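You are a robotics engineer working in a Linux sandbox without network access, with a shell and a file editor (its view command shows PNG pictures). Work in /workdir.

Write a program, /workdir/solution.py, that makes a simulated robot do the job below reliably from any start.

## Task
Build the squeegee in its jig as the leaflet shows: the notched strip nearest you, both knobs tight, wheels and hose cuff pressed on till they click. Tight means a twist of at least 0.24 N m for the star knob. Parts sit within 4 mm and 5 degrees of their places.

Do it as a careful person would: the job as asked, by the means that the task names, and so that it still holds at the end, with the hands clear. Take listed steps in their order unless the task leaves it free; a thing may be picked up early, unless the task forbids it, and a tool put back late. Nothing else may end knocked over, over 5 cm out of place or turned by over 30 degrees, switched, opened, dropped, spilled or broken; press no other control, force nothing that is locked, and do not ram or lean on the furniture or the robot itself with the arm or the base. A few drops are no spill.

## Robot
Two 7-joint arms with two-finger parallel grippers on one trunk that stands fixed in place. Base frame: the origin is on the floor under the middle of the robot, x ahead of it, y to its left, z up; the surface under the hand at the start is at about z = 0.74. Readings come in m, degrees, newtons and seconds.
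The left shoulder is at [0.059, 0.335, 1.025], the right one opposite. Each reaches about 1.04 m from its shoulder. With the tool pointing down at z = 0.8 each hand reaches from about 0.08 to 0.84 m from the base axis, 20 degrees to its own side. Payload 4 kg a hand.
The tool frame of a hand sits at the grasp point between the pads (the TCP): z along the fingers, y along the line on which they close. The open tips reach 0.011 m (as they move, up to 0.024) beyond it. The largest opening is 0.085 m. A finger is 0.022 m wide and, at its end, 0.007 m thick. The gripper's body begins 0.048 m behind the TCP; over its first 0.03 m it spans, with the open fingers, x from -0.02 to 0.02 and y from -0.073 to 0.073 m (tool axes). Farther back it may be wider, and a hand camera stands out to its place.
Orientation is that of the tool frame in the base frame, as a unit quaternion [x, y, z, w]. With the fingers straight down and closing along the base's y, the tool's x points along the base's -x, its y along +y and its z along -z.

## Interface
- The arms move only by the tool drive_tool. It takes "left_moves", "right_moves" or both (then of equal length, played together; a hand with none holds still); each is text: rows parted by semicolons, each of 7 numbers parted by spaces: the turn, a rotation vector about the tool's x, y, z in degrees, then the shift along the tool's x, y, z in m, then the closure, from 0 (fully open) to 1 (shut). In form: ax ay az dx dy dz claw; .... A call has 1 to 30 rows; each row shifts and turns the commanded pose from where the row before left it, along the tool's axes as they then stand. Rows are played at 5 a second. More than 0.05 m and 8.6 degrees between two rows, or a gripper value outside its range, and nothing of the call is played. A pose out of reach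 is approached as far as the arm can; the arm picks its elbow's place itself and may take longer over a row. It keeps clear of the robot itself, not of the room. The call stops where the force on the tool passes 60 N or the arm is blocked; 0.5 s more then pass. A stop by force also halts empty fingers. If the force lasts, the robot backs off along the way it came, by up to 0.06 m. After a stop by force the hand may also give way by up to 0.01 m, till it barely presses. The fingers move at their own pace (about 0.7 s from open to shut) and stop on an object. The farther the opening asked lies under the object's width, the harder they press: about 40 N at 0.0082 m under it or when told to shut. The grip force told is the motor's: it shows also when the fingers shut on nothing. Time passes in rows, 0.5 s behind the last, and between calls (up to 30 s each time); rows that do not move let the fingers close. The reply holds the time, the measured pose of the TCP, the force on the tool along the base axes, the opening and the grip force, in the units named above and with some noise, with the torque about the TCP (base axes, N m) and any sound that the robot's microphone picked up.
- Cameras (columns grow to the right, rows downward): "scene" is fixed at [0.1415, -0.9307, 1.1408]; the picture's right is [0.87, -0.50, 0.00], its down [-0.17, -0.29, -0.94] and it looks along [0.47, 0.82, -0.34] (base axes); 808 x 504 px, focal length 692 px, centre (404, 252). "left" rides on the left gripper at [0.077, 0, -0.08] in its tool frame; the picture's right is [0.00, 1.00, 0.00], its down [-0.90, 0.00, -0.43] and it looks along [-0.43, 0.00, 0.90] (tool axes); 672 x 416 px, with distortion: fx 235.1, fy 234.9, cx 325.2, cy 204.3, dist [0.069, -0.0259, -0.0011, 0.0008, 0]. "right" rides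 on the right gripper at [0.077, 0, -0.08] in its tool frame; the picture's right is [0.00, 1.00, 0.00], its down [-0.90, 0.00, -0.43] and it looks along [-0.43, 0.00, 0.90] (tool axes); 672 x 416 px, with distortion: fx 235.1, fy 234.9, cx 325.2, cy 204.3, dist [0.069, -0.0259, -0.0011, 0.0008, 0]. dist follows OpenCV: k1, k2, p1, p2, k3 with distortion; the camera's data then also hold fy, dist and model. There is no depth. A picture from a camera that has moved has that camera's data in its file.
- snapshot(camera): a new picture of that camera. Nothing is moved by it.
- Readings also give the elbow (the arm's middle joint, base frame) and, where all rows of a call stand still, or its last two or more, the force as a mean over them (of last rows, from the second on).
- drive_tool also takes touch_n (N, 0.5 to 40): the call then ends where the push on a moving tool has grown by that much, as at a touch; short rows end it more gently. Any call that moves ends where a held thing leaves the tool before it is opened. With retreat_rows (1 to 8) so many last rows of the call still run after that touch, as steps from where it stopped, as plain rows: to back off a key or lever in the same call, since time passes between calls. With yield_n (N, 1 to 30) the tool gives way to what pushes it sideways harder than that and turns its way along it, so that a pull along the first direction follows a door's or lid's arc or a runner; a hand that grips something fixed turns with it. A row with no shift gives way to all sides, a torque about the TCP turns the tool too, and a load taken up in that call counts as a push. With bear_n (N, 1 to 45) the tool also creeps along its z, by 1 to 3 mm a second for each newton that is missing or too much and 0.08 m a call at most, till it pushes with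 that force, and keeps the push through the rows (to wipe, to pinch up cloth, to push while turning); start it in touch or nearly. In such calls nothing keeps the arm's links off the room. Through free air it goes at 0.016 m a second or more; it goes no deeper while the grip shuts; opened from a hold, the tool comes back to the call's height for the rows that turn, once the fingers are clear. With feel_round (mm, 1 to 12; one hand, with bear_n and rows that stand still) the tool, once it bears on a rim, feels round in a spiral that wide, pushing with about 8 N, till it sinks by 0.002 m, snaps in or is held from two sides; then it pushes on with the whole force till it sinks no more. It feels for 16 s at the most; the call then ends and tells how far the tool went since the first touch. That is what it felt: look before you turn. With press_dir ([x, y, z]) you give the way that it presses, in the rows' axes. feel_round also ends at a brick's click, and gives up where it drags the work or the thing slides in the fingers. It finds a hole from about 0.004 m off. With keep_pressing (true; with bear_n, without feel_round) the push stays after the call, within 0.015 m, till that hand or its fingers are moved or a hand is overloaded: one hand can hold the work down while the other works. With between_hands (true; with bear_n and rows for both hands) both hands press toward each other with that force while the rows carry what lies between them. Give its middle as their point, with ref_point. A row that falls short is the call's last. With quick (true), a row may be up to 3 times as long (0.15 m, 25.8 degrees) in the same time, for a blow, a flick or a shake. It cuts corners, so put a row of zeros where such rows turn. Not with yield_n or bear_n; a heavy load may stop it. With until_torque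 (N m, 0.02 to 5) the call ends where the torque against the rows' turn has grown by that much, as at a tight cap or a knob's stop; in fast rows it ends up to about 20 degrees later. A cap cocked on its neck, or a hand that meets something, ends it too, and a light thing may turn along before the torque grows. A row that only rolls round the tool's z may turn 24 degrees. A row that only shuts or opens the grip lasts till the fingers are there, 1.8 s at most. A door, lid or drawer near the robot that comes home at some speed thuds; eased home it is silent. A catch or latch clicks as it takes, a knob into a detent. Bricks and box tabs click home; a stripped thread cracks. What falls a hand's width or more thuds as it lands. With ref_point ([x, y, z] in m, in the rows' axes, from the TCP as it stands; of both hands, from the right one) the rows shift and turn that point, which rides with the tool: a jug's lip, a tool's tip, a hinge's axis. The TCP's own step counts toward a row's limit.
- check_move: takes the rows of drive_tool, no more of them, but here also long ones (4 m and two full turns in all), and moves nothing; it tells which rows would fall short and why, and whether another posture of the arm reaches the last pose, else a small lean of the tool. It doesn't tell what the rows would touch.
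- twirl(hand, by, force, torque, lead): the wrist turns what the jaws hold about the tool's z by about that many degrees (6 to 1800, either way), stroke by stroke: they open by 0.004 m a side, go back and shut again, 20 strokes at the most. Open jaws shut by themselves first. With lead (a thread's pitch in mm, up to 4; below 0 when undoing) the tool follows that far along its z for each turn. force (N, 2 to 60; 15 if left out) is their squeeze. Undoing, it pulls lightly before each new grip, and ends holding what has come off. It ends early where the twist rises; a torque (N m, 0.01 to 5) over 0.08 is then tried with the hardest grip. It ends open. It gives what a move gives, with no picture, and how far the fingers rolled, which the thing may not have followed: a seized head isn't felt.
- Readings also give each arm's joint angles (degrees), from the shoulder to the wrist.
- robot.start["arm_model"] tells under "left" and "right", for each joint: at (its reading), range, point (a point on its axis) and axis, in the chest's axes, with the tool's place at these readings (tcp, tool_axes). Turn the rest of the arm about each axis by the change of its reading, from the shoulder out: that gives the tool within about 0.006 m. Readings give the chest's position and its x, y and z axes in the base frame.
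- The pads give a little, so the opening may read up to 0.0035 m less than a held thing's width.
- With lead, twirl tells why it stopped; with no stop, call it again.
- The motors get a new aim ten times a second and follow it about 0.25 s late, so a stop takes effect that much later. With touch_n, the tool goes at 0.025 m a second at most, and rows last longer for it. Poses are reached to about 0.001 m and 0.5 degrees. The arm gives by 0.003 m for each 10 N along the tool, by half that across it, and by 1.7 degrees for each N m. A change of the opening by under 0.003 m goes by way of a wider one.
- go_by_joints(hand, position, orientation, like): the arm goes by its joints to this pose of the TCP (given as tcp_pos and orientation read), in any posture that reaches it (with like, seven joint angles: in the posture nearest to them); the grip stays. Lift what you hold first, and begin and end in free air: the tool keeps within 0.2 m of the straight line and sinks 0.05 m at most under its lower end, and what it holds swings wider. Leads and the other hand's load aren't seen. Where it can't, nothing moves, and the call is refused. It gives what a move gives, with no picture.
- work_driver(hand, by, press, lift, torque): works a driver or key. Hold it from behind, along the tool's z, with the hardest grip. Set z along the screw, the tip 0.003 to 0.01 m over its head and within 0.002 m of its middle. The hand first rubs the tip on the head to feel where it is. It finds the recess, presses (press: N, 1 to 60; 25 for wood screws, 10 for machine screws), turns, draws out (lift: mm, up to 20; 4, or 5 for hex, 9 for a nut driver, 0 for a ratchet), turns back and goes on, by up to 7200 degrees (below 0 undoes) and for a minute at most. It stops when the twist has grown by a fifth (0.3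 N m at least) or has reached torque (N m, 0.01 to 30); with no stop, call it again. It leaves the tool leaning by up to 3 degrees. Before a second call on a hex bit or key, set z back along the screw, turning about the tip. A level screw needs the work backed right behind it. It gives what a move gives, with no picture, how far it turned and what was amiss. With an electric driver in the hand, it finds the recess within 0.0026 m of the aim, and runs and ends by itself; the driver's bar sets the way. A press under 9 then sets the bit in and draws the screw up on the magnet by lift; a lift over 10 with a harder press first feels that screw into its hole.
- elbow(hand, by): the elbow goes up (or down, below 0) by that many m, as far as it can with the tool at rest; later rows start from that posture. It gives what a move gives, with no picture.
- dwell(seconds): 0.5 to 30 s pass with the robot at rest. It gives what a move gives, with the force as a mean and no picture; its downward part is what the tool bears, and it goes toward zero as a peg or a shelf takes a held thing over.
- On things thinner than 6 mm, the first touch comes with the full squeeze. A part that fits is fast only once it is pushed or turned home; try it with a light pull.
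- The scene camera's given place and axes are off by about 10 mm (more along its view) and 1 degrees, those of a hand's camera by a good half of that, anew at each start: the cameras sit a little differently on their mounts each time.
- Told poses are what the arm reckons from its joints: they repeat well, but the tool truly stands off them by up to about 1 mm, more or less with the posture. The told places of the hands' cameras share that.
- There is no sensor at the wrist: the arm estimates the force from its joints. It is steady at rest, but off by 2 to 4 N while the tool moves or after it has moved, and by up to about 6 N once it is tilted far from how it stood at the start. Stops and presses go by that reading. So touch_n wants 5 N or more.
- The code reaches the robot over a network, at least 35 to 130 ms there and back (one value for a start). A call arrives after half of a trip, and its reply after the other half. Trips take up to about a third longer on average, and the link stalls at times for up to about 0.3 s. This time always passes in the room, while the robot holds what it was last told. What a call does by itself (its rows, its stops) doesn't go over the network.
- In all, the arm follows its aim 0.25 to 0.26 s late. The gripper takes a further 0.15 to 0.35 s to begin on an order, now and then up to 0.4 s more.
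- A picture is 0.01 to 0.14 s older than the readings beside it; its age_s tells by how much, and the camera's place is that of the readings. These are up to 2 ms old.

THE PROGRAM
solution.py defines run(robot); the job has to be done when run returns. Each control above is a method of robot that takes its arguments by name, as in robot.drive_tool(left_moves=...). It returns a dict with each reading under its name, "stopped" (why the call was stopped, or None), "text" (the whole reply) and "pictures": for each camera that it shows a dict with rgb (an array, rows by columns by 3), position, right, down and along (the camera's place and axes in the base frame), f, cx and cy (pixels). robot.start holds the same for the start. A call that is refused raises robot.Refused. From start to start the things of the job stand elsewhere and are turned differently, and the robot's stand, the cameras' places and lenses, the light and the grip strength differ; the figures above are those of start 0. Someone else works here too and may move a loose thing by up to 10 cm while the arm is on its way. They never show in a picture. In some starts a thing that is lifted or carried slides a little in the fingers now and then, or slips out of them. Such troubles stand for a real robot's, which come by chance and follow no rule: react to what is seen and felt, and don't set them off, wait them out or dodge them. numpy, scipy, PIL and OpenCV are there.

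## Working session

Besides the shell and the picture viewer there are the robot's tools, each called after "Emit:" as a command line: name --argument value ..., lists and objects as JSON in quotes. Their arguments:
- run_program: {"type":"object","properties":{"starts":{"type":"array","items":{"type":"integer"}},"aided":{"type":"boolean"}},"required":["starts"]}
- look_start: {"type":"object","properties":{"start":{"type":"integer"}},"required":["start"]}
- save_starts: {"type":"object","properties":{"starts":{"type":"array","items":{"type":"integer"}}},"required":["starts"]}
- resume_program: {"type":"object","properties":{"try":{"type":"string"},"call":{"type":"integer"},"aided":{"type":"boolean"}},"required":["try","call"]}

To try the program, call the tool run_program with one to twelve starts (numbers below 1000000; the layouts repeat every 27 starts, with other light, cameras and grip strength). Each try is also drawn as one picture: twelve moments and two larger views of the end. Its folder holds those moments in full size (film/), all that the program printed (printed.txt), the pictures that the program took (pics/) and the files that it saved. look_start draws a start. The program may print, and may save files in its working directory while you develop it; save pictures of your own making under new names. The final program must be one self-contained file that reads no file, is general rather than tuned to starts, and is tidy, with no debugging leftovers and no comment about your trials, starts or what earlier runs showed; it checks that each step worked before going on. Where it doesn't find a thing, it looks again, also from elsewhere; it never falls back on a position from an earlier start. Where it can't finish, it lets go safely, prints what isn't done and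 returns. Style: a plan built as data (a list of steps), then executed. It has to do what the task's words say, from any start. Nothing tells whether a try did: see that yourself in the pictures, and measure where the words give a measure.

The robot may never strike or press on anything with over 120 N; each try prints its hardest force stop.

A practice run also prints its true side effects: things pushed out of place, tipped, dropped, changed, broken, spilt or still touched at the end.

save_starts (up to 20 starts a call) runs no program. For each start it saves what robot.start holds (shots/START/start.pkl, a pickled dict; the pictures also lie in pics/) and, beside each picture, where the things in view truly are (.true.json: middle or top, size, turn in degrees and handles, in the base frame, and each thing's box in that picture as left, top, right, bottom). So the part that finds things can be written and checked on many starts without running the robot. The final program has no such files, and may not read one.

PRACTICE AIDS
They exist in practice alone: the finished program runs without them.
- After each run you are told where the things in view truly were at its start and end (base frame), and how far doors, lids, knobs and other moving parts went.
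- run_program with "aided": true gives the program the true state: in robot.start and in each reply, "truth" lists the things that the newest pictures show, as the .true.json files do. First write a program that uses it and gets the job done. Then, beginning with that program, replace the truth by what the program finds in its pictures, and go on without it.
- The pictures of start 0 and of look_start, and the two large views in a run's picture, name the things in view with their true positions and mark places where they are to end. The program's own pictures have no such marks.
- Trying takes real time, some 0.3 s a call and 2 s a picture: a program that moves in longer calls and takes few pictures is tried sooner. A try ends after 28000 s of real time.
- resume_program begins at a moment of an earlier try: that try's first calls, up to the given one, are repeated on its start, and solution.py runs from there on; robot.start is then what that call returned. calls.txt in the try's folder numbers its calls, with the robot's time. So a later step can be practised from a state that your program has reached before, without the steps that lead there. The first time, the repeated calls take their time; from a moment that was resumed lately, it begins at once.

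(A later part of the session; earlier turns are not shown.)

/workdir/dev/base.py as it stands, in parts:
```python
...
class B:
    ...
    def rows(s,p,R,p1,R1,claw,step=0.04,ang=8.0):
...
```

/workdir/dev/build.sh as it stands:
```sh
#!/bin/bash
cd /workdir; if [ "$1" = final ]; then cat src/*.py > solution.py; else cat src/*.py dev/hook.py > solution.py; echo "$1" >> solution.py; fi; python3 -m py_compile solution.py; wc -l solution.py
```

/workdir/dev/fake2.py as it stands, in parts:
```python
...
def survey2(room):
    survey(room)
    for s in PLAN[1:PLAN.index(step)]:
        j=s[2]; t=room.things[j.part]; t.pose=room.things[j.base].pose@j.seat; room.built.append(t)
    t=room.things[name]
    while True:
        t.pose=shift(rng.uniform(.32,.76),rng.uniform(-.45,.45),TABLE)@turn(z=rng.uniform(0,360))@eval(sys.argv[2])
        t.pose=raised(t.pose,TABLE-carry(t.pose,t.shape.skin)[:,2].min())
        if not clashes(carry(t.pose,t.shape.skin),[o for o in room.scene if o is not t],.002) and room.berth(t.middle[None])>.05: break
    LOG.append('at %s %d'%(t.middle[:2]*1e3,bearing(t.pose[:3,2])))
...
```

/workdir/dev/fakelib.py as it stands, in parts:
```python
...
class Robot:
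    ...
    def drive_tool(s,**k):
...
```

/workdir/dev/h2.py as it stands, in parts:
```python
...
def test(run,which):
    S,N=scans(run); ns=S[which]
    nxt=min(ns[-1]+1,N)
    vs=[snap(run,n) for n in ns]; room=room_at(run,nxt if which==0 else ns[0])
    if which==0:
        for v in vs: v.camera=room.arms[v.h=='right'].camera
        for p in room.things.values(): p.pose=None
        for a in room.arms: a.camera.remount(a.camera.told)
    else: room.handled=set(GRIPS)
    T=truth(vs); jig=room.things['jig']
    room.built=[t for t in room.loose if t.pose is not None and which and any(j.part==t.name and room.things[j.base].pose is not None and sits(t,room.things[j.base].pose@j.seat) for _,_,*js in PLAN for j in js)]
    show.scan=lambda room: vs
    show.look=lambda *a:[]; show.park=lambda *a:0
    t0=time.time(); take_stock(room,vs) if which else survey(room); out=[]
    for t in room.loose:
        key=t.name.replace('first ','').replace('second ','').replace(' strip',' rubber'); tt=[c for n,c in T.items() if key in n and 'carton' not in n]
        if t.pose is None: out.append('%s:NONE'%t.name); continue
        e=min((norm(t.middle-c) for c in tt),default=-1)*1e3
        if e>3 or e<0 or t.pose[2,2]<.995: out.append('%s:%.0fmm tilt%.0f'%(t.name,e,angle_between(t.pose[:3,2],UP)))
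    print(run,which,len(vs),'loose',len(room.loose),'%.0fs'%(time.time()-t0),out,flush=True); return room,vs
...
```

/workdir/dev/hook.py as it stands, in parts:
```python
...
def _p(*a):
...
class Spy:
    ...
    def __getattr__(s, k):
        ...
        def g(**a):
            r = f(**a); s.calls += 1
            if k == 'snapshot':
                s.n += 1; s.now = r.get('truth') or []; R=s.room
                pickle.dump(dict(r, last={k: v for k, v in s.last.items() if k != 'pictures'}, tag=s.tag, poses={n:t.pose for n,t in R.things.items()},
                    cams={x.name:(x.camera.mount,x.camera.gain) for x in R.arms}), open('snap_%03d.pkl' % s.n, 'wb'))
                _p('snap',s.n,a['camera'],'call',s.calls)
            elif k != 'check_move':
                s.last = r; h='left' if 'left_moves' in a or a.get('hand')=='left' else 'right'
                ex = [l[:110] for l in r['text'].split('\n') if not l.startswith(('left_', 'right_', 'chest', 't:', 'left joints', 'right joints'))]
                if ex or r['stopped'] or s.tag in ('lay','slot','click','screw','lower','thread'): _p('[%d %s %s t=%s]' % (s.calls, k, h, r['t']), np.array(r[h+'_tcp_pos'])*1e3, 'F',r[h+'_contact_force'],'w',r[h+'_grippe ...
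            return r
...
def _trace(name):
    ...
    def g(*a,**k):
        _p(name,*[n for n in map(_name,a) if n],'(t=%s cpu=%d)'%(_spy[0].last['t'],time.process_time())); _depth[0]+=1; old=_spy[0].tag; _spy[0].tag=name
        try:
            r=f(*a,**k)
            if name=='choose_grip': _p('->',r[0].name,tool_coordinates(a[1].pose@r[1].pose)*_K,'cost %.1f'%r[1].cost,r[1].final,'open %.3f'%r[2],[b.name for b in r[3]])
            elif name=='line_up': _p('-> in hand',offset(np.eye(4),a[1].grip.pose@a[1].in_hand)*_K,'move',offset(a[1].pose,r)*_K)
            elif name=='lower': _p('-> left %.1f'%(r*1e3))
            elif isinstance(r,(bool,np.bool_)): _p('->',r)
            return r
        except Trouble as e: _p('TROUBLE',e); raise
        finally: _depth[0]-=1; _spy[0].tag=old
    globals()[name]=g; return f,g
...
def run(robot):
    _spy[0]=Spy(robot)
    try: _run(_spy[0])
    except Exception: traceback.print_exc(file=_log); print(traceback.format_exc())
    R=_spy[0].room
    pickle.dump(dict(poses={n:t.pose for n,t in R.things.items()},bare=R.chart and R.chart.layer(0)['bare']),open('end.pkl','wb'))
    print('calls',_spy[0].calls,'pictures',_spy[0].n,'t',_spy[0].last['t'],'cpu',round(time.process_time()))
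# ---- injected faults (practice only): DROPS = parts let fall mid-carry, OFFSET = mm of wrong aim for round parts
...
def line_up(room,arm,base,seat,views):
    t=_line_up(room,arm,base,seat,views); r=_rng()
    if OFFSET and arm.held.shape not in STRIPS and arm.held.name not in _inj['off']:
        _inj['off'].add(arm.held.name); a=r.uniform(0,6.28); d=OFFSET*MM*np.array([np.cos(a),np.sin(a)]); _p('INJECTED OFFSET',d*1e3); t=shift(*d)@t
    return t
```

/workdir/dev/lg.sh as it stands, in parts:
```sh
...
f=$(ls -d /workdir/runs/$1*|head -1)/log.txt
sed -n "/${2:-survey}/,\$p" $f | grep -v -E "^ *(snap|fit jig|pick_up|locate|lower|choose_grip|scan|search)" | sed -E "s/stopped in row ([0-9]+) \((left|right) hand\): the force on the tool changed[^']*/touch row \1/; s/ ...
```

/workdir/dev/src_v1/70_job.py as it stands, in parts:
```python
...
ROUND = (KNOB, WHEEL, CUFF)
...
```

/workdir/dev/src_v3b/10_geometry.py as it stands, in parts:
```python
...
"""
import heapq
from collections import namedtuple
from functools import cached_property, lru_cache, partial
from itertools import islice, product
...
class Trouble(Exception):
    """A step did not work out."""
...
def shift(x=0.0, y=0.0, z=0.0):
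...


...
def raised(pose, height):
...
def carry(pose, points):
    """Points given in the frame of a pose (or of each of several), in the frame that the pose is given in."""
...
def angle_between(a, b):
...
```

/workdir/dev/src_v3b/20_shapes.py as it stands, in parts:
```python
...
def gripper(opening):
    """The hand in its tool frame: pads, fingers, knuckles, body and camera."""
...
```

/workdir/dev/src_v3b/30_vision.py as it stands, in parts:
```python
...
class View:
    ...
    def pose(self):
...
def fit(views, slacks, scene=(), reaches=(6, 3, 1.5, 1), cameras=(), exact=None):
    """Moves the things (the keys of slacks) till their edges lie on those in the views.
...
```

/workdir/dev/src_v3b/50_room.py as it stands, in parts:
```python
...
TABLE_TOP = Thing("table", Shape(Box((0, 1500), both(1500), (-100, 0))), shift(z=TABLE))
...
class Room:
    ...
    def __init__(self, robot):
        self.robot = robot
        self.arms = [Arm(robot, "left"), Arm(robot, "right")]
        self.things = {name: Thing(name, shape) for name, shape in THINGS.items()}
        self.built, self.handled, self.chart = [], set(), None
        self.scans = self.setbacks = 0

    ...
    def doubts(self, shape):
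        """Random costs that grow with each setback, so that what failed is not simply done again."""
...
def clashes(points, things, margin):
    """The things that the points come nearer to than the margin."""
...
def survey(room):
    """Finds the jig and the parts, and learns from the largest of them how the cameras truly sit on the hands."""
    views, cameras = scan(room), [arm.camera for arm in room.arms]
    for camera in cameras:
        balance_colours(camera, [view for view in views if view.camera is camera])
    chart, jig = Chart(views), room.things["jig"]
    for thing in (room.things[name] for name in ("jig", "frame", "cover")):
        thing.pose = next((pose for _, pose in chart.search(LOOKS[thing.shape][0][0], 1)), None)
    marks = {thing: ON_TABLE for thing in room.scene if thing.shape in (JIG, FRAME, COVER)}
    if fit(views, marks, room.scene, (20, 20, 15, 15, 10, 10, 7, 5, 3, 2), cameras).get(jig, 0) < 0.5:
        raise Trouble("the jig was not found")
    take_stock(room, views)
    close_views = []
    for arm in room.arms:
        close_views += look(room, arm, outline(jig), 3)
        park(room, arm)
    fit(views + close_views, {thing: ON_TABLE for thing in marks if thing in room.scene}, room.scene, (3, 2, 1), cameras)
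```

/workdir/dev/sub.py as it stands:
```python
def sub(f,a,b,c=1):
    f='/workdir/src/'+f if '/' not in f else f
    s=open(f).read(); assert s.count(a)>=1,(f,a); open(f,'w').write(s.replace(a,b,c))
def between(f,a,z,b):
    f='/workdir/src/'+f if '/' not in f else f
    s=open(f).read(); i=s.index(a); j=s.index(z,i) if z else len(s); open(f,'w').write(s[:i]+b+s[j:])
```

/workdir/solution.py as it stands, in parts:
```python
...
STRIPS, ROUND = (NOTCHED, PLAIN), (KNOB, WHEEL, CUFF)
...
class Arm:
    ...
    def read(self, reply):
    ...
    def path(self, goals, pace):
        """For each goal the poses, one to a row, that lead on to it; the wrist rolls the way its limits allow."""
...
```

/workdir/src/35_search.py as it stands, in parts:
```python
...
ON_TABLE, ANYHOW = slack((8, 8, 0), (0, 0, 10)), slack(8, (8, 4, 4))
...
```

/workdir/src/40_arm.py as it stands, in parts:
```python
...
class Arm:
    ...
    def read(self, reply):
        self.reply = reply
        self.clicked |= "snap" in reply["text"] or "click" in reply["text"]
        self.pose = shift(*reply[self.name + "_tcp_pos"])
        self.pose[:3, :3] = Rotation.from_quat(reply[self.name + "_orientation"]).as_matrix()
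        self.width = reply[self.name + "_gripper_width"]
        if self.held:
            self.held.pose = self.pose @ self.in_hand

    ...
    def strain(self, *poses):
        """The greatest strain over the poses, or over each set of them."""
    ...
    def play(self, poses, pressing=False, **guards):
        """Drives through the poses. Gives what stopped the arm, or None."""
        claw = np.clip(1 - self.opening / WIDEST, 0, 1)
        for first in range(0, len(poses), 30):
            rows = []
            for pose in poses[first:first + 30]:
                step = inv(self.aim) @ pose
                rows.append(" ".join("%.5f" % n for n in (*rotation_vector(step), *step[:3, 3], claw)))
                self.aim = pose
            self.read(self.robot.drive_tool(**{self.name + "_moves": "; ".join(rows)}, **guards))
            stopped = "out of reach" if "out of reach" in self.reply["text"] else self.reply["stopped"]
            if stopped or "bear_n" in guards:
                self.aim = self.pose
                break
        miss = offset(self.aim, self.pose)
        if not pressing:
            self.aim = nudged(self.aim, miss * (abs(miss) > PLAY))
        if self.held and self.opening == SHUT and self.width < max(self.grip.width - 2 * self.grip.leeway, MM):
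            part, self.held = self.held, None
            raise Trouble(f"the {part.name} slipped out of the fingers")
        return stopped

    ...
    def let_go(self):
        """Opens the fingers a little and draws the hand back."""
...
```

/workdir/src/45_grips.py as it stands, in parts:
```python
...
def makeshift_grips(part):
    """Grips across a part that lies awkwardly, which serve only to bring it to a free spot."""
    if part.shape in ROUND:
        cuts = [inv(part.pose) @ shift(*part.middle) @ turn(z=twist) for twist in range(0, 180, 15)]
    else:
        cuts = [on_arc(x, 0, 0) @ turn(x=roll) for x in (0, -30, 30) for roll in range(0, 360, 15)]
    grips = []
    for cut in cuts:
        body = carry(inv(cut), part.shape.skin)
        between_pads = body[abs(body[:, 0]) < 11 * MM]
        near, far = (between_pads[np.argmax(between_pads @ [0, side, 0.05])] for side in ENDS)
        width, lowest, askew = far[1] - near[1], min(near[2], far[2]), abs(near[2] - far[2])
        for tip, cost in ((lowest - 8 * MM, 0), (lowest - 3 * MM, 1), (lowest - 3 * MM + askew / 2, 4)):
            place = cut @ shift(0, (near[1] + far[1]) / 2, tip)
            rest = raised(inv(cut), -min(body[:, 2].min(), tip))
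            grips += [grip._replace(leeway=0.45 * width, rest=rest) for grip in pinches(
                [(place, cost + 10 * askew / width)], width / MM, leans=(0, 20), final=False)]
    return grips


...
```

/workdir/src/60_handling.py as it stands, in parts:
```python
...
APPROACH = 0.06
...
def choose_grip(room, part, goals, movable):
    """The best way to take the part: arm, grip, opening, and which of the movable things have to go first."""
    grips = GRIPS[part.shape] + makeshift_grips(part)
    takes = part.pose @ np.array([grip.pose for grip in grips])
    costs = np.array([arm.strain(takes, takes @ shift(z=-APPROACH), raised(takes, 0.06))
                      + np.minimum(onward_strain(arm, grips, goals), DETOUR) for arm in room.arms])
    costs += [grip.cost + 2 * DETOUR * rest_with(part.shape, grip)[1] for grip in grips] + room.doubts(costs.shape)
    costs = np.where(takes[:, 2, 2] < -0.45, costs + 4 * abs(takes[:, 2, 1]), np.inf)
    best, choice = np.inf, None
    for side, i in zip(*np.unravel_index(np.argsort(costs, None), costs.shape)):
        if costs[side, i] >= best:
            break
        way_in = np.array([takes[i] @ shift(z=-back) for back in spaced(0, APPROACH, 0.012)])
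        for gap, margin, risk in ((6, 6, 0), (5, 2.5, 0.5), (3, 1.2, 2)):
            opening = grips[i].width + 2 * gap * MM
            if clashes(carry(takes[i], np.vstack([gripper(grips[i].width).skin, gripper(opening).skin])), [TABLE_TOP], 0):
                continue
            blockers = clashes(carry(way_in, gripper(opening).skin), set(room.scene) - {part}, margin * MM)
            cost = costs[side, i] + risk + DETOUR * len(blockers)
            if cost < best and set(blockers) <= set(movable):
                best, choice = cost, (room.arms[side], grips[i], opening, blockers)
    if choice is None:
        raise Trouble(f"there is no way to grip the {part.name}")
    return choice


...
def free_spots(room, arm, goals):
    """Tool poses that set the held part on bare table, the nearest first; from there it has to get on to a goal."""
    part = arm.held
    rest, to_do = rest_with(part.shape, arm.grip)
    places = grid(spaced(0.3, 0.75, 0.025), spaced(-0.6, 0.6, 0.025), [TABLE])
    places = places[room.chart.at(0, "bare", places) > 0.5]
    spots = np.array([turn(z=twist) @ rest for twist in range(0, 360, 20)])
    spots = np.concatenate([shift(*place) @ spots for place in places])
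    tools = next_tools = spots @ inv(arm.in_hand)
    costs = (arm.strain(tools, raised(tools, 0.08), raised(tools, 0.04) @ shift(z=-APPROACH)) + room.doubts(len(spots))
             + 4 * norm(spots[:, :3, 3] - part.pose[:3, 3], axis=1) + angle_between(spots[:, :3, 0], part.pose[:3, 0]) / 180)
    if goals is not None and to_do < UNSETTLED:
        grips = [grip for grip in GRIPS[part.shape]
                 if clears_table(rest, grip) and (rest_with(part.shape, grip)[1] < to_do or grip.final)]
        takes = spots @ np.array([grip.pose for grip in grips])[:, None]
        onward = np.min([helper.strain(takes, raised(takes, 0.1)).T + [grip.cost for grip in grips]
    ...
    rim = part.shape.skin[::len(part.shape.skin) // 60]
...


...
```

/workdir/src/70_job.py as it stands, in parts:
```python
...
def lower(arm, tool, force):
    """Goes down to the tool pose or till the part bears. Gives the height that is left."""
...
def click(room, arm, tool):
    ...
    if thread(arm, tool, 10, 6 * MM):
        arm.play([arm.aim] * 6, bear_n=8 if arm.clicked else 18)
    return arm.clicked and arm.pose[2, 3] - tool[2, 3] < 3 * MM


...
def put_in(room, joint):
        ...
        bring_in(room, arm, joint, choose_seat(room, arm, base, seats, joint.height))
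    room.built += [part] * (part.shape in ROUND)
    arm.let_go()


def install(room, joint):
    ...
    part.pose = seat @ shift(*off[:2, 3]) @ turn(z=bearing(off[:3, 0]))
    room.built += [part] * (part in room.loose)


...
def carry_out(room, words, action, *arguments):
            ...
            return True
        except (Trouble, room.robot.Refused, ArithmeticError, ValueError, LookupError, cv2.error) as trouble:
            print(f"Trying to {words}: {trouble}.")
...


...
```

```bash
cd /workdir; for r in runs/023_*; do echo $r; grep -E "^ *(lay|INJ|\[[0-9]|-> left|-> True|-> False)" $r/log.txt | grep -v "cost" | sed -E "s/ +/ /g; s/stopped in row ([0-9]+) \((left|right) hand\): the force on the tool changed[^']*/touch/; s/drive_tool //; s/the (left|right) tool went since the first touch//; s/ cpu=[0-9]+//" | cut -c1-170; done
```

```text
runs/023_start28
 INJECTED OFFSET [-2.02 0.87]
 lay right (t=129.6)
 [69 right t=131.5] [602.5 40.2 801.5] F [0.7, -0.3, -2.8] w 0.0524 ['touch']
 -> left 6.6
 [70 right t=142.5] [600.7 39.4 797.8] F [-0.8, 0.5, -2.7] w 0.0524 [': [-0.0021, -0.001, -0.0036]', 'stopped in row 3 (right hand): it sank and bears again, or is held f
 [71 right t=143.7] [602.2 38.6 797.5] F [-0.2, 0.3, 3.8] w 0.0524 []
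 -> left 2.6
 -> False
 -> False
 lay right (t=146.7)
 [76 right t=148.7] [605.7 40. 798.6] F [0.6, -2.0, 3.0] w 0.0524 []
 -> left 2.8
 [77 right t=156.3] [604.3 39.9 795.4] F [2.8, 1.1, -4.1] w 0.0524 [': [-0.0015, -0.0001, -0.0032]', 'stopped in row 3 (right hand): it sank and bears again, or is held f
 [78 right t=157.0] [604.3 39.9 795.4] F [1.9, 0.6, -3.4] w 0.0524 []
 -> left -0.4
 -> True
 -> True
 INJECTED OFFSET [-1.65 -1.45]
 lay right (t=207.6)
 [110 right t=210.5] [602.1 39.3 821.9] F [-0.4, -2.0, 2.0] w 0.0524 ['touch']
 -> left 14.6
 [111 right t=214.1] [604.6 40.9 807.2] F [-0.4, -1.1, 1.1] w 0.0524 [': [0.0024, 0.0015, -0.0146]', 'stopped in row 3 (right hand): it sank and bears again, or is held f
 [112 right t=214.8] [604.8 41.2 807.2] F [-1.0, 0.5, 1.3] w 0.0524 []
 -> left -0.1
 -> True
 -> True
runs/023_start33
 INJECTED OFFSET [-0.68 -2.09]
 lay left (t=130.1)
 [68 left t=132.4] [654.9 38.8 798.3] F [-1.6, -1.6, -3.6] w 0.0525 ['touch']
 -> left 4.2
 [69 left t=142.0] [656.6 41.2 795.4] F [-1.4, -1.2, -0.4] w 0.0525 [': [0.0018, 0.0022, -0.0031]', 'stopped in row 3 (left hand): it sank and bears again, or is held fro
 [70 left t=143.0] [656.6 41.2 795.4] F [-3.0, -0.5, 2.4] w 0.0525 []
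 -> left 1.3
 -> True
 -> True
 INJECTED OFFSET [0.24 2.19]
 lay right (t=196.1)
 [102 right t=199.3] [655.7 42.2 821.7] F [-1.3, -0.6, 1.9] w 0.0525 ['touch']
 -> left 13.9
 [103 right t=203.6] [655.8 40.2 807.4] F [-2.5, -0.8, 0.9] w 0.0525 [': [-0.0002, -0.0027, -0.0146]', 'stopped in row 3 (right hand): it sank and bears again, or is held
 [104 right t=204.4] [655.8 40.2 807.3] F [-2.7, -1.2, 2.7] w 0.0525 []
 -> left -0.5
 -> True
 -> True
runs/023_start34
 INJECTED OFFSET [1.22 1.83]
 lay right (t=138.6)
 [67 right t=141.1] [656.8 -8.6 798.1] F [-1.4, 0.6, -2.6] w 0.0525 ['touch']
 -> left 3.6
 [68 right t=158.3] [655.5 -7.7 794.5] F [-4.8, 3.0, 0.0] w 0.0525 [': [-0.0013, 0.0007, -0.0038]']
 [69 right t=159.1] [655.4 -7.7 794.5] F [-4.7, 2.3, 2.0] w 0.0525 []
 -> left 0.0
 -> True
 -> True
 INJECTED OFFSET [ 0.66 -2.1 ]
 lay right (t=211.1)
 [100 right t=214.9] [655.6 -11.2 808.2] F [-0.1, 0.8, 4.4] w 0.0525 []
 -> left 1.1
 -> True
 -> True
runs/023_start35
 INJECTED OFFSET [ 2.15 -0.46]
 lay left (t=125.2)
 [66 left t=127.1] [608.4 90. 800.8] F [3.3, 1.7, -5.2] w 0.0525 ['touch']
 -> left 6.3
 [67 left t=139.3] [606. 93.3 794.5] F [1.2, 0.0, -3.2] w 0.0525 [': [-0.0029, 0.0037, -0.0064]', 'stopped in row 3 (left hand): it sank and bears again, or is held from 
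 [68 left t=140.1] [606. 93.3 794.5] F [-0.1, 0.7, 0.0] w 0.0525 []
 -> left -0.0
 -> True
 -> True
 INJECTED OFFSET [ 1.79 -1.28]
 lay right (t=194.9)
 [101 right t=198.7] [605.8 92.3 807.8] F [0.6, -0.9, -0.2] w 0.0525 []
 -> left -0.5
 -> True
 -> True
runs/023_start36
 INJECTED OFFSET [-1.54 1.57]
 lay right (t=141.2)
 [69 right t=143.5] [553.8 -58.5 798.3] F [2.5, 0.4, -5.0] w 0.0525 ['touch']
 -> left 4.0
 [70 right t=153.7] [554.3 -58.4 795.1] F [2.1, 1.1, -4.1] w 0.0525 [': [0.0005, 0.0001, -0.0031]', 'stopped in row 3 (right hand): it sank and bears again, or is held fr
 [71 right t=154.7] [554.8 -58.4 795.2] F [0.1, -0.7, 0.8] w 0.0525 []
 -> left 0.9
 -> True
 -> True
 INJECTED OFFSET [1.33 1.75]
 lay right (t=200.4)
 [98 right t=203.6] [555.3 -55.4 822. ] F [1.1, 0.7, -1.9] w 0.0525 ['touch']
 -> left 14.2
 [99 right t=208.1] [553.7 -57.7 807.6] F [0.4, 0.3, 1.1] w 0.0525 [': [-0.0019, -0.0024, -0.0145]', 'stopped in row 3 (right hand): it sank and bears again, or is held f
 [100 right t=208.9] [553.8 -57.6 807.5] F [0.0, 0.4, 3.4] w 0.0525 []
 -> left -0.3
 -> True
 -> True
runs/023_start53
 INJECTED OFFSET [2.19 0.21]
 lay left (t=134.3)
 [66 left t=136.5] [657.3 89.9 800.2] F [-0.3, -2.0, -4.2] w 0.0524 ['touch']
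 -> left 6.5
 [67 left t=140.9] [654.4 89.8 794.2] F [0.0, -0.6, -5.1] w 0.0524 [': [-0.003, -0.0001, -0.0061]', 'stopped in row 3 (left hand): it sank and bears again, or is held fro
 [68 left t=142.0] [654.5 89.7 794.2] F [-0.8, -0.5, -2.4] w 0.0524 []
 -> left 0.5
 -> True
 -> True
 INJECTED OFFSET [-2.11 -0.61]
 lay right (t=201.5)
 [101 right t=204.6] [651.8 63.7 821.4] F [-0.5, -0.2, -1.0] w 0.0521 ['touch']
 -> left 13.7
 [102 right t=213.5] [656.5 62.7 806.7] F [-1.1, 2.0, 1.5] w 0.0521 [': [0.0047, -0.0008, -0.0147]', 'stopped in row 3 (right hand): it sank and bears again, or is held f
 [103 right t=214.4] [656.5 62.7 806.7] F [-1.2, 1.4, 1.3] w 0.0521 []
 -> left -1.0
 -> True
 -> True
```

```bash
cd /workdir; python3 - <<'E'
import sys; sys.path.insert(0,'dev')
from sub import *
sub('70_job.py','except (Trouble, room.robot.Refused, ArithmeticError, ValueError, LookupError, cv2.error) as trouble:','except Exception as trouble:')
sub('/workdir/dev/hook.py',"        finally: _depth","        except Exception:\n            if _depth[0]==1: _p('CRASH',traceback.format_exc()); print('CRASH',traceback.format_exc()[-400:])\n            raise\n        finally: _depth")
sub('/workdir/dev/hook.py',"arm.held.shape not in STRIPS and","arm.held.shape in ROUND and")
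E
dev/build.sh final; awk 'length>120{print FILENAME":"FNR": "length}' src/*.py; python3 -m pyflakes solution.py 2>&1 | head; python3 - <<'E'
import re,ast
s=open('/workdir/solution.py').read(); t=ast.parse(s); names=set()
for n in ast.walk(t):
    if isinstance(n,(ast.FunctionDef,ast.ClassDef)): names.add(n.name)
    if isinstance(n,ast.Name) and isinstance(n.ctx,ast.Store): names.add(n.id)
    if isinstance(n,ast.Attribute) and isinstance(n.ctx,ast.Store): names.add(n.attr)
    if isinstance(n,ast.alias): names.add(n.asname or n.name)
print([n for n in names if len(re.findall(r'\b'+n+r'\b',s))<2])
E
grep -h -o -E "heard: [a-z ,]+" runs/02[0-3]*/log.txt | sort | uniq -c
```

```text
1678 solution.py
src/30_vision.py:150: 121
src/50_room.py:252: 121
src/60_handling.py:30: 122
src/60_handling.py:86: 125
python3.13: No module named pyflakes
[]
      1 heard: pop
     34 heard: snap
      6 heard: thud
```

```bash
cd /workdir; grep -B12 -A6 "heard: pop" runs/02[0-3]*/log.txt | grep -v snap | sed -E 's/ +/ /g' | cut -c1-220; sed -n 148,153p src/30_vision.py
```

```text
runs/021_start7/log.txt- fit jig 0.59 moved [ 0. 0. 0. -0. -0. 0.] at [636.85 -9.98 759. ] err 
runs/021_start7/log.txt- fit cover 0.69 moved [-0.12 -0.04 -0. -0. 0. -0.17] at [644.51 -8.64 799.5 ] err [0.51 1.36 0.5 ]
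runs/021_start7/log.txt- -> in hand [ 0. 0.75 0.4 0.2 -0.09 0. ] move [ -0.04 -1.66 -35.93 0. -0. -0. ]
runs/021_start7/log.txt- INJECTED OFFSET [ 0.7 -2.4]
runs/021_start7/log.txt- click left (t=1370.1 cpu=144)
runs/021_start7/log.txt- thread left (t=1370.1 cpu=144)
runs/021_start7/log.txt- lower left (t=1370.1 cpu=144)
runs/021_start7/log.txt- [521 drive_tool left t=1373.0] [655. -10.8 847.7] F [-3.5, 1.3, 5.4] w 0.0336 []
runs/021_start7/log.txt- -> left 1.8
runs/021_start7/log.txt- -> True
runs/021_start7/log.txt- -> True
runs/021_start7/log.txt: [524 drive_tool left t=1378.1] [655. -11. 853.4] F [0.2, -2.1, -0.3] w 0.0423 ['heard: pop']
runs/021_start7/log.txt- fit cuff 0.95 moved [-0.12 -0.07 0.18 -0.19 0.32 -0. ] at [654.83 -9.71 821.81] err [-0.17 0.29 0.81]
runs/021_start7/log.txt- fit jig 0.61 moved [ 0. 0. 0. -0. -0. -0.] at [636.85 -9.98 759. ] err 
runs/021_start7/log.txt- misfit [1.16 0.81] [ 1.15 0.1 0.81 -0.19 -0.06 90.2 ]
runs/021_start7/log.txt- withdraw (t=1392.7 cpu=147)
    things, start = list(slacks), {thing: thing.pose for thing in slacks}
    column = {key: np.arange(6) + 6 * i for i, key in enumerate([*things, *views, *cameras])}
    spread = np.concatenate([*(slacks[thing] * np.r_[np.ones(5), 1e-3 if thing.shape.lathed else 1] for thing in things),
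                             *(FIXED if view is exact else ARM_ERROR for view in views),
                             *(MOUNT_ERROR for _ in cameras)])
    for reach in reaches:
```

```bash
cd /workdir; grep -B8 -A10 "heard: pop" runs/021_start7/log.txt | sed -E 's/ +/ /g' | cut -c1-260; sed -n '/^ *52[0-9]/p' runs/021_start7/calls.txt; grep -l "pop" runs/*/log.txt runs/*/printed.txt; grep -h -A4 "click \(left\|right\)" runs/022_*/log.txt | grep drive | sed -E 's/ +/ /g' | cut -c1-200 | head -30
```

```text
 click left (t=1370.1 cpu=144)
 thread left (t=1370.1 cpu=144)
 lower left (t=1370.1 cpu=144)
 [521 drive_tool left t=1373.0] [655. -10.8 847.7] F [-3.5, 1.3, 5.4] w 0.0336 []
 -> left 1.8
 -> True
 [522 drive_tool left t=1374.8] [654.8 -10.3 846.5] F [-7.8, 4.0, 17.8] w 0.0336 ['heard: snap']
 -> True
 [524 drive_tool left t=1378.1] [655. -11. 853.4] F [0.2, -2.1, -0.3] w 0.0423 ['heard: pop']
 snap 149 right call 529
 snap 150 right call 531
 fit cuff 0.95 moved [-0.12 -0.07 0.18 -0.19 0.32 -0. ] at [654.83 -9.71 821.81] err [-0.17 0.29 0.81]
 fit jig 0.61 moved [ 0. 0. 0. -0. -0. -0.] at [636.85 -9.98 759. ] err 
 misfit [1.16 0.81] [ 1.15 0.1 0.81 -0.19 -0.06 90.2 ]
 withdraw (t=1392.7 cpu=147)
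520 1370.1 s drive_tool
521 1373.0 s drive_tool
522 1374.8 s drive_tool
523 1376.8 s drive_tool
524 1378.1 s drive_tool
525 1379.2 s drive_tool
526 1380.4 s drive_tool
527 1384.7 s drive_tool
528 1388.8 s drive_tool
529 1388.9 s snapshot
runs/021_start7/log.txt
 [454 drive_tool right t=1270.8] [ 526.3 -240.6 809.4] F [-3.9, -0.5, 5.5] w 0.0437 ['heard: snap']
 [508 drive_tool right t=1353.6] [527.6 118.5 810.9] F [-0.7, 4.3, 2.4] w 0.0429 ['heard: snap']
 [538 drive_tool left t=1407.9] [553.9 -61.6 846.4] F [-0.6, -0.6, 4.7] w 0.0335 ['heard: snap']
 [475 drive_tool right t=1289.8] [ 527.9 -289.6 810.5] F [-2.2, -1.7, 3.3] w 0.0432 ['heard: snap', 'stopped in row 14 (right hand): the force on the tool changed by as much as was asked; the commande
 [505 drive_tool right t=1339.0] [528. 67.1 827.6] F [-2.4, 0.4, 1.3] w 0.0439 ['stopped in row 8 (right hand): the force on the tool changed by as much as was asked; the commanded pose now l']
 [538 drive_tool right t=1395.6] [ 554. -109.5 845.9] F [-1.5, -3.2, 7.4] w 0.0329 ['heard: snap']
 [644 drive_tool right t=1648.9] [677.4 -89.4 810.4] F [-1.3, -3.4, 6.0] w 0.0424 ['heard: snap']
 [741 drive_tool left t=1815.6] [677.5 268.5 809.2] F [-1.0, 2.6, 4.1] w 0.0439 ['heard: snap']
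 [789 drive_tool left t=1898.3] [705.3 89.7 848.3] F [0.8, 0.6, 2.9] w 0.0331 []
 [374 drive_tool right t=1123.2] [ 627.7 -240.6 810.1] F [0.4, 0.2, 4.1] w 0.0427 ['heard: snap']
 [427 drive_tool left t=1210.5] [627.8 118.9 811.4] F [-2.6, 3.3, 3.1] w 0.0425 ['heard: snap', 'stopped in row 14 (left hand): the force on the tool changed by as much as was asked; the commanded pos
 [455 drive_tool left t=1260.0] [654. -62.7 846.2] F [-3.2, 1.4, 5.3] w 0.0336 ['heard: snap']
 [577 drive_tool right t=1498.7] [ 577.7 -238.8 810.6] F [-3.4, -3.9, 6.6] w 0.0442 ['heard: snap']
 [610 drive_tool left t=1552.8] [576.8 120.7 810.1] F [-1.4, -0.8, 0.6] w 0.0432 ['heard: snap', 'stopped in row 14 (left hand): the force on the tool changed by as much as was asked; the commanded po
 [642 drive_tool left t=1608.8] [604.3 -58.4 847.1] F [-1.0, 0.7, 5.6] w 0.0333 []
 [555 drive_tool right t=1500.5] [ 626.9 -290.3 809.9] F [-1.8, 1.5, 2.7] w 0.0437 ['heard: snap']
 [585 drive_tool right t=1549.8] [626.5 69.7 811.2] F [-0.9, 3.1, 4.6] w 0.0428 ['heard: snap']
 [701 drive_tool right t=1778.6] [ 654.3 -110.7 846.5] F [1.6, 0.7, 0.9] w 0.0336 ['heard: snap', 'stopped in row 12 (right hand): the force on the tool changed by as much as was asked; the commanded 
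 [564 drive_tool right t=1483.4] [ 676.9 -238.7 811.4] F [-1.1, -1.0, 6.4] w 0.0439 ['heard: snap']
 [663 drive_tool left t=1667.5] [678.5 118.8 810.5] F [1.0, 1.4, 4.1] w 0.0429 []
 [755 drive_tool right t=1829.2] [705.5 -61. 846.7] F [0.3, -0.3, 6.3] w 0.0335 []
```

```bash
cd /workdir; python3 - <<'E'
import sys; sys.path.insert(0,'dev')
from sub import *
sub('/workdir/dev/hook.py',"if ex or r['stopped'] or s.tag in ('lay','slot','click','screw','lower','thread'):","if ex or r['stopped'] or s.tag in ('lay','slot','click','screw','lower','thread','put_in','set_down','close_on'):")
sub('/workdir/dev/hook.py',"ex = [l[:110] for l","ex = [l[:260] for l")
E
dev/build.sh 'OFFSET=2.0; TRIES=3; PLAN=[PLAN[0],PLAN[1],PLAN[4],PLAN[7],PLAN[9]]'
```

```text
1770 solution.py
```

Emit:
run_program --starts '[7,33]' --aided true

```text
start 7: the program ran to its end; ended at 297 s after 166 calls; force stops 0; side effects: none; picture: runs/024_start7/film.png
truly, at the start (base frame, m): squeegee frame middle [0.511, 0.02, 0.758], turned 101.0 degrees; notched rubber strip middle [0.651, 0.296, 0.767], turned -6.0 degrees; plain rubber strip middle [0.656, 0.349, 0.767], turned -6.0 degrees; squeegee cover middle [0.558, -0.28, 0.755], turned 177.0 degrees; star knob middle [0.503, -0.469, 0.751], turned -20.0 degrees; star knob middle [0.75, -0.274, 0.751], turned 168.0 degrees; bumper wheel middle [0.64, -0.385, 0.747], turned 69.0 degrees; bumper wheel middle [0.865, -0.354, 0.747], turned 82.0 degrees; hose cuff middle [0.626, 0.484, 0.762], turned 106.0 degrees; strip rack middle [0.654, 0.326, 0.752], turned -6.0 degrees
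truly, at the end (base frame, m): squeegee frame middle [0.639, -0.01, 0.79], turned -90.0 degrees; notched rubber strip middle [0.651, 0.296, 0.767], turned -6.0 degrees; plain rubber strip middle [0.656, 0.349, 0.767], turned -6.0 degrees; squeegee cover middle [0.646, -0.009, 0.799], turned -90.0 degrees; star knob middle [0.503, -0.469, 0.751], turned -20.0 degrees; star knob middle [0.75, -0.274, 0.751], turned 168.0 degrees; bumper wheel middle [0.628, -0.19, 0.792], turned 68.0 degrees; bumper wheel middle [0.865, -0.354, 0.747], turned 82.0 degrees; hose cuff middle [0.657, -0.009, 0.821], turned 109.0 degrees; leaflet middle [0.924, -0.062, 0.873], turned -89.0 degrees; strip rack middle [0.654, 0.326, 0.752], turned -6.0 degrees
The squeegee is built.
calls 166 pictures 52 t 297.2 cpu 39

start 33: the program ran to its end; ended at 309 s after 172 calls; force stops 0; side effects: none; picture: runs/024_start33/film.png
truly, at the start (base frame, m): squeegee frame middle [0.498, 0.076, 0.758], turned -90.0 degrees; notched rubber strip middle [0.758, 0.187, 0.761], turned 90.0 degrees; plain rubber strip middle [0.635, 0.557, 0.761], turned -13.0 degrees; squeegee cover middle [0.626, -0.249, 0.755], turned 164.0 degrees; star knob middle [0.581, 0.01, 0.751], turned 77.0 degrees; star knob middle [0.736, -0.413, 0.751], turned 76.0 degrees; bumper wheel middle [0.545, -0.485, 0.747], turned -8.0 degrees; bumper wheel middle [0.42, -0.329, 0.747], turned -160.0 degrees; hose cuff middle [0.696, 0.234, 0.762], turned 124.0 degrees; strip rack middle [0.595, 0.349, 0.752], turned 0.0 degrees
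truly, at the end (base frame, m): squeegee frame middle [0.638, 0.04, 0.79], turned -90.0 degrees; notched rubber strip middle [0.758, 0.187, 0.761], turned 90.0 degrees; plain rubber strip middle [0.635, 0.557, 0.761], turned -13.0 degrees; squeegee cover middle [0.645, 0.041, 0.799], turned -90.0 degrees; star knob middle [0.581, 0.01, 0.751], turned 77.0 degrees; star knob middle [0.736, -0.413, 0.751], turned 76.0 degrees; bumper wheel middle [0.545, -0.485, 0.747], turned -8.0 degrees; bumper wheel middle [0.628, -0.14, 0.792], turned -159.0 degrees; hose cuff middle [0.655, 0.041, 0.821], turned 123.0 degrees; strip rack middle [0.595, 0.349, 0.752], turned 0.0 degrees; leaflet middle [0.918, 0.004, 0.873], turned -88.0 degrees
The squeegee is built.
calls 172 pictures 52 t 308.5 cpu 43
```

```bash
cd /workdir; for r in runs/024_*; do echo $r; sed -n '/put_in first wheel/,$p' $r/log.txt | grep -E "^ *(click|close_on|INJ|\[[0-9]|-> left|-> True|-> False)" | grep -v "cost" | sed -E "s/ +/ /g; s/drive_tool //; s/ cpu=[0-9]+//; s/.(left|right) joints allow[^]]*\]//" | cut -c1-330; done
```

```text
runs/024_start33
 close_on right first wheel (t=219.9)
 [117 right t=221.6] [ 420.3 -329.3 798.9] F [0.2, -1.1, 1.3] w 0.0562 []
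 [118 right t=222.4] [ 420.3 -329.3 800.3] F [-0.4, -1.2, 0.7] w 0.0562 []
 [119 right t=224.8] [ 420.5 -329.3 765.5] F [1.6, -2.5, -0.4] w 0.0562 []
 [120 right t=226.5] [ 420.6 -329.1 765.7] F [1.0, -2.8, -0.6] w 0.0433 []
 INJECTED OFFSET [-0.62 -1.9 ]
 click right (t=239.5)
 [131 right t=242.9] [ 627.8 -140.8 810.7] F [-1.8, 0.0, 5.8] w 0.0433 ['heard: snap']
 -> left 2.2
 -> True
 [132 right t=244.7] [ 627.8 -140.8 810.7] F [-2.2, -0.3, 8.0] w 0.0433 []
 -> True
 [133 right t=246.6] [ 627.8 -140.8 810.6] F [-0.3, -2.7, -0.7] w 0.054 []
 [134 right t=248.2] [ 626.5 -143.9 824.7] F [-0.6, -1.5, -0.9] w 0.054 []
 [135 right t=249.3] [ 627.8 -140.1 830.6] F [-0.4, -1.5, -0.4] w 0.054 []
 [136 right t=250.3] [ 627.6 -140.2 870.3] F [-1.7, -0.2, -1.0] w 0.054 []
 close_on left cuff (t=269.3)
 [149 left t=271.0] [695.1 233.6 822.4] F [-0.7, -0.4, 1.1] w 0.0448 []
 [150 left t=273.4] [694.9 233.3 787.2] F [-2.2, -0.9, 1.0] w 0.0448 []
 [151 left t=275.3] [695. 233.6 787.5] F [-2.2, -0.5, 0.0] w 0.0337 []
 INJECTED OFFSET [0.22 1.99]
 click left (t=288.4)
 [162 left t=291.4] [654.2 41.8 847.6] F [-0.8, -1.3, 6.7] w 0.0337 []
 -> left 2.3
 -> True
 [163 left t=293.2] [654.3 41.4 846.7] F [-6.6, 0.5, 17.5] w 0.0337 ['heard: snap']
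 -> True
 [164 left t=294.8] [654.3 41.5 846.7] F [-1.6, -0.4, 1.4] w 0.0433 []
 [165 left t=296.2] [654.7 41.7 855.6] F [-2.2, -0.1, -0.9] w 0.0433 []
 [166 left t=297.4] [653.8 41.8 866.6] F [-2.3, -1.3, -1.3] w 0.0433 []
 [167 left t=298.4] [653.7 41.3 907.2] F [-2.7, -0.6, -1.0] w 0.0433 []
runs/024_start7
 close_on right first wheel (t=204.3)
 [113 right t=205.9] [ 640.6 -385. 799.4] F [0.1, -1.6, 0.4] w 0.0559 []
 [114 right t=208.3] [ 640.8 -385.3 764.4] F [0.2, -1.5, 1.6] w 0.0559 []
 [115 right t=210.0] [ 640.9 -385.4 764.6] F [0.1, -1.1, 1.4] w 0.0428 []
 INJECTED OFFSET [ 1.82 -0.84]
 click right (t=221.1)
 [124 right t=224.5] [ 628.7 -190.3 809.6] F [-4.6, -0.1, 7.6] w 0.0428 ['heard: snap']
 -> left 1.1
 -> True
 [125 right t=226.2] [ 628.7 -190.3 809.6] F [-4.7, -0.2, 7.3] w 0.0428 []
 -> True
 [126 right t=228.0] [ 628.7 -190.3 809.7] F [1.2, -1.3, 1.6] w 0.0541 []
 [127 right t=229.3] [ 630.4 -191.4 826.1] F [0.4, -0.9, -0.1] w 0.0541 []
 [128 right t=230.5] [ 630.6 -191. 866.4] F [0.4, -2.2, 0.0] w 0.0541 []
 close_on left cuff (t=251.8)
 [141 left t=253.5] [627.4 482.5 822. ] F [1.5, -0.2, -1.5] w 0.0453 []
 [142 left t=254.2] [626.3 482. 821.9] F [1.5, -0.4, -1.9] w 0.0453 []
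 [143 left t=255.0] [626.7 483.4 822.1] F [1.7, -0.4, -1.5] w 0.0453 []
 [144 left t=257.3] [626.1 483.7 787.1] F [1.5, -0.2, -0.4] w 0.0453 []
 [145 left t=259.0] [626.1 483.9 787.2] F [1.3, -0.4, -0.8] w 0.0329 []
 INJECTED OFFSET [1.61 1.19]
 click left (t=274.2)
 [156 left t=277.2] [656.5 -9.8 846.1] F [-1.0, -0.6, 3.0] w 0.0329 ['heard: snap']
 -> left 0.6
 -> True
 [157 left t=278.9] [656.6 -9.8 846.1] F [-3.3, 0.5, 8.6] w 0.0329 []
 -> True
 [158 left t=280.5] [656.3 -9.7 846. ] F [0.3, -0.2, -0.9] w 0.0428 []
 [159 left t=282.0] [656.8 -8.9 859.5] F [-0.5, 0.3, -1.7] w 0.0428 []
 [160 left t=283.0] [657. -9.6 866.1] F [-0.4, 0.0, -2.0] w 0.0428 []
 [161 left t=284.1] [657.2 -9.7 906.4] F [0.4, -0.6, -1.4] w 0.0428 []
```

```bash
cd /workdir; cat > solution.py <<'E'
def run(robot):
    def go(rows,**k):
        r=robot.drive_tool(left_moves=rows,**k); print(rows[:40],k,r['t'],r['left_tcp_pos'],r['left_contact_force'],r['left_gripper_width'],[l for l in r['text'].split('\n') if not l.startswith(('left','right','chest','t:'))])
    print(robot.start['left_tcp_pos'])
    c=1-.043/.0853
    go('0 0 0 0 0 0 %f'%c); go('0 0 0 0 0 0 %f'%c)
    for i in range(3): go('0 0 0 0 0 -0.001 %f'%c)
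    for i in range(3): go('0 0 0 0 0 -0.004 %f'%c)
E
```

```text
(no output)
```

Emit:
resume_program --try "024_start33" --call 163 --aided true

```text
start 33: the program ran to its end; ended at 300 s after 8 calls; force stops 0; side effects: none; picture: runs/025_start33/film.png
truly, at the start (base frame, m): squeegee frame middle [0.498, 0.076, 0.758], turned -90.0 degrees; notched rubber strip middle [0.758, 0.187, 0.761], turned 90.0 degrees; plain rubber strip middle [0.635, 0.557, 0.761], turned -13.0 degrees; squeegee cover middle [0.626, -0.249, 0.755], turned 164.0 degrees; star knob middle [0.581, 0.01, 0.751], turned 77.0 degrees; star knob middle [0.736, -0.413, 0.751], turned 76.0 degrees; bumper wheel middle [0.545, -0.485, 0.747], turned -8.0 degrees; bumper wheel middle [0.42, -0.329, 0.747], turned -160.0 degrees; hose cuff middle [0.696, 0.234, 0.762], turned 124.0 degrees; strip rack middle [0.595, 0.349, 0.752], turned 0.0 degrees
truly, at the end (base frame, m): squeegee frame middle [0.638, 0.04, 0.79], turned -90.0 degrees; notched rubber strip middle [0.758, 0.187, 0.761], turned 90.0 degrees; plain rubber strip middle [0.635, 0.557, 0.761], turned -13.0 degrees; squeegee cover middle [0.645, 0.041, 0.799], turned -90.0 degrees; star knob middle [0.581, 0.01, 0.751], turned 77.0 degrees; star knob middle [0.736, -0.413, 0.751], turned 76.0 degrees; bumper wheel middle [0.545, -0.485, 0.747], turned -8.0 degrees; bumper wheel middle [0.628, -0.14, 0.792], turned -159.0 degrees; hose cuff middle [0.655, 0.041, 0.821], turned 123.0 degrees; leaflet middle [0.918, 0.004, 0.873], turned -88.0 degrees; strip rack middle [0.595, 0.349, 0.752], turned 0.0 degrees
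[0.6543, 0.0416, 0.8467]
0 0 0 0 0 0 0.495897 {} 294.8 [0.6543, 0.0417, 0.8467] [-1.7, -0.5, 1.3] 0.0433 []
0 0 0 0 0 0 0.495897 {} 295.6 [0.6543, 0.0416, 0.8467] [-1.5, 0.1, 0.9] 0.0433 []
0 0 0 0 0 -0.001 0.495897 {} 296.4 [0.6541, 0.0418, 0.8368] [-1.0, -0.4, 0.3] 0.0433 []
0 0 0 0 0 -0.001 0.495897 {} 297.2 [0.6536, 0.0418, 0.8375] [-1.1, -1.2, -0.1] 0.0433 []
0 0 0 0 0 -0.001 0.495897 {} 297.9 [0.6539, 0.0418, 0.8387] [-2.1, -0.7, -0.2] 0.0433 []
0 0 0 0 0 -0.004 0.495897 {} 298.7 [0.6539, 0.042, 0.8431] [-0.4, -1.1, 0.5] 0.0433 []
0 0 0 0 0 -0.004 0.495897 {} 299.5 [0.6536, 0.042, 0.8471] [-1.3, -0.6, 0.0] 0.0433 []
0 0 0 0 0 -0.004 0.495897 {} 300.3 [0.6541, 0.0419, 0.8512] [-1.8, -1.0, -1.3] 0.0433 []
```

```bash
cd /workdir; python3 - <<'E'
import sys; sys.path.insert(0,'dev')
from sub import *
sub('10_geometry.py','import heapq\n','import heapq\nimport re\n')
sub('40_arm.py','''        self.clicked |= "snap" in reply["text"] or "click" in reply["text"]
''','''        for sound in re.findall(r"snap|click|\\bpop\\b", reply["text"]):
            self.clicked = sound != "pop"
''')
sub('70_job.py','        arm.play([arm.aim] * 6, bear_n=8 if arm.clicked else 18)','        lower(arm, raised(arm.pose, -0.025), 7 if arm.clicked else 14)')
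sub('70_job.py','''    room.built += [part] * (part.shape in ROUND)
    arm.let_go()
''','''    if part.shape in ROUND:
        room.built.add(part)
    had_clicked = arm.clicked
    arm.let_go()
    if had_clicked and not arm.clicked:
        room.built.discard(part)
        raise Trouble(f"the {part.name} has come off again")
''')
sub('70_job.py','    room.built += [part] * (part in room.loose)','    room.built.add(part)')
sub('50_room.py','self.built, self.handled, self.chart = [], set(), None','self.built, self.handled, self.chart = set(), set(), None')
sub('30_vision.py','''    spread = np.concatenate([*(slacks[thing] * np.r_[np.ones(5), 1e-3 if thing.shape.lathed else 1] for thing in things),''','''    spread = np.concatenate([*(slacks[thing] * [1, 1, 1, 1, 1, 1e-3 if thing.shape.lathed else 1] for thing in things),''')
sub('50_room.py','''    fit(views + close_views, {thing: ON_TABLE for thing in marks if thing in room.scene}, room.scene, (3, 2, 1), cameras)''','''    marks = {thing: ON_TABLE for thing in marks if thing in room.scene}
    fit(views + close_views, marks, room.scene, (3, 2, 1), cameras)''')
sub('60_handling.py','''            if clashes(carry(takes[i], np.vstack([gripper(grips[i].width).skin, gripper(opening).skin])), [TABLE_TOP], 0):
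''','''            if any(clashes(carry(takes[i], gripper(width).skin), [TABLE_TOP], 0) for width in (grips[i].width, opening)):
''')
sub('60_handling.py','''    costs = (arm.strain(tools, raised(tools, 0.08), raised(tools, 0.04) @ shift(z=-APPROACH)) + room.doubts(len(spots))
             + 4 * norm(spots[:, :3, 3] - part.pose[:3, 3], axis=1) + angle_between(spots[:, :3, 0], part.pose[:3, 0]) / 180)''','''    way = 4 * norm(spots[:, :3, 3] - part.pose[:3, 3], axis=1) + angle_between(spots[:, :3, 0], part.pose[:3, 0]) / 180
    costs = arm.strain(tools, raised(tools, 0.08), raised(tools, 0.04) @ shift(z=-APPROACH)) + way
    costs += room.doubts(len(spots))''')
sub('/workdir/dev/fake2.py','room.built.append(t)','room.built.add(t)')
sub('/workdir/dev/h2.py','room.built=[t for t in room.loose if','room.built={t for t in room.loose if'); sub('/workdir/dev/h2.py','for j in js)]','for j in js)}')
E
sed -i 's/if any(clashes(carry(takes\[i\], gripper(width).skin), \[TABLE_TOP\], 0) for width in (grips\[i\].width, opening)):/if any(clashes(carry(takes[i], gripper(w).skin), [TABLE_TOP], 0) for w in (grips[i].width, opening)):/' src/60_handling.py; awk 'length>120{print FILENAME":"FNR": "length}' src/*.py;  dev/build.sh 'OFFSET=2.0; TRIES=3; PLAN=[PLAN[0],PLAN[1],PLAN[4],PLAN[7],PLAN[8],PLAN[9]]'
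```

```text
1779 solution.py
```

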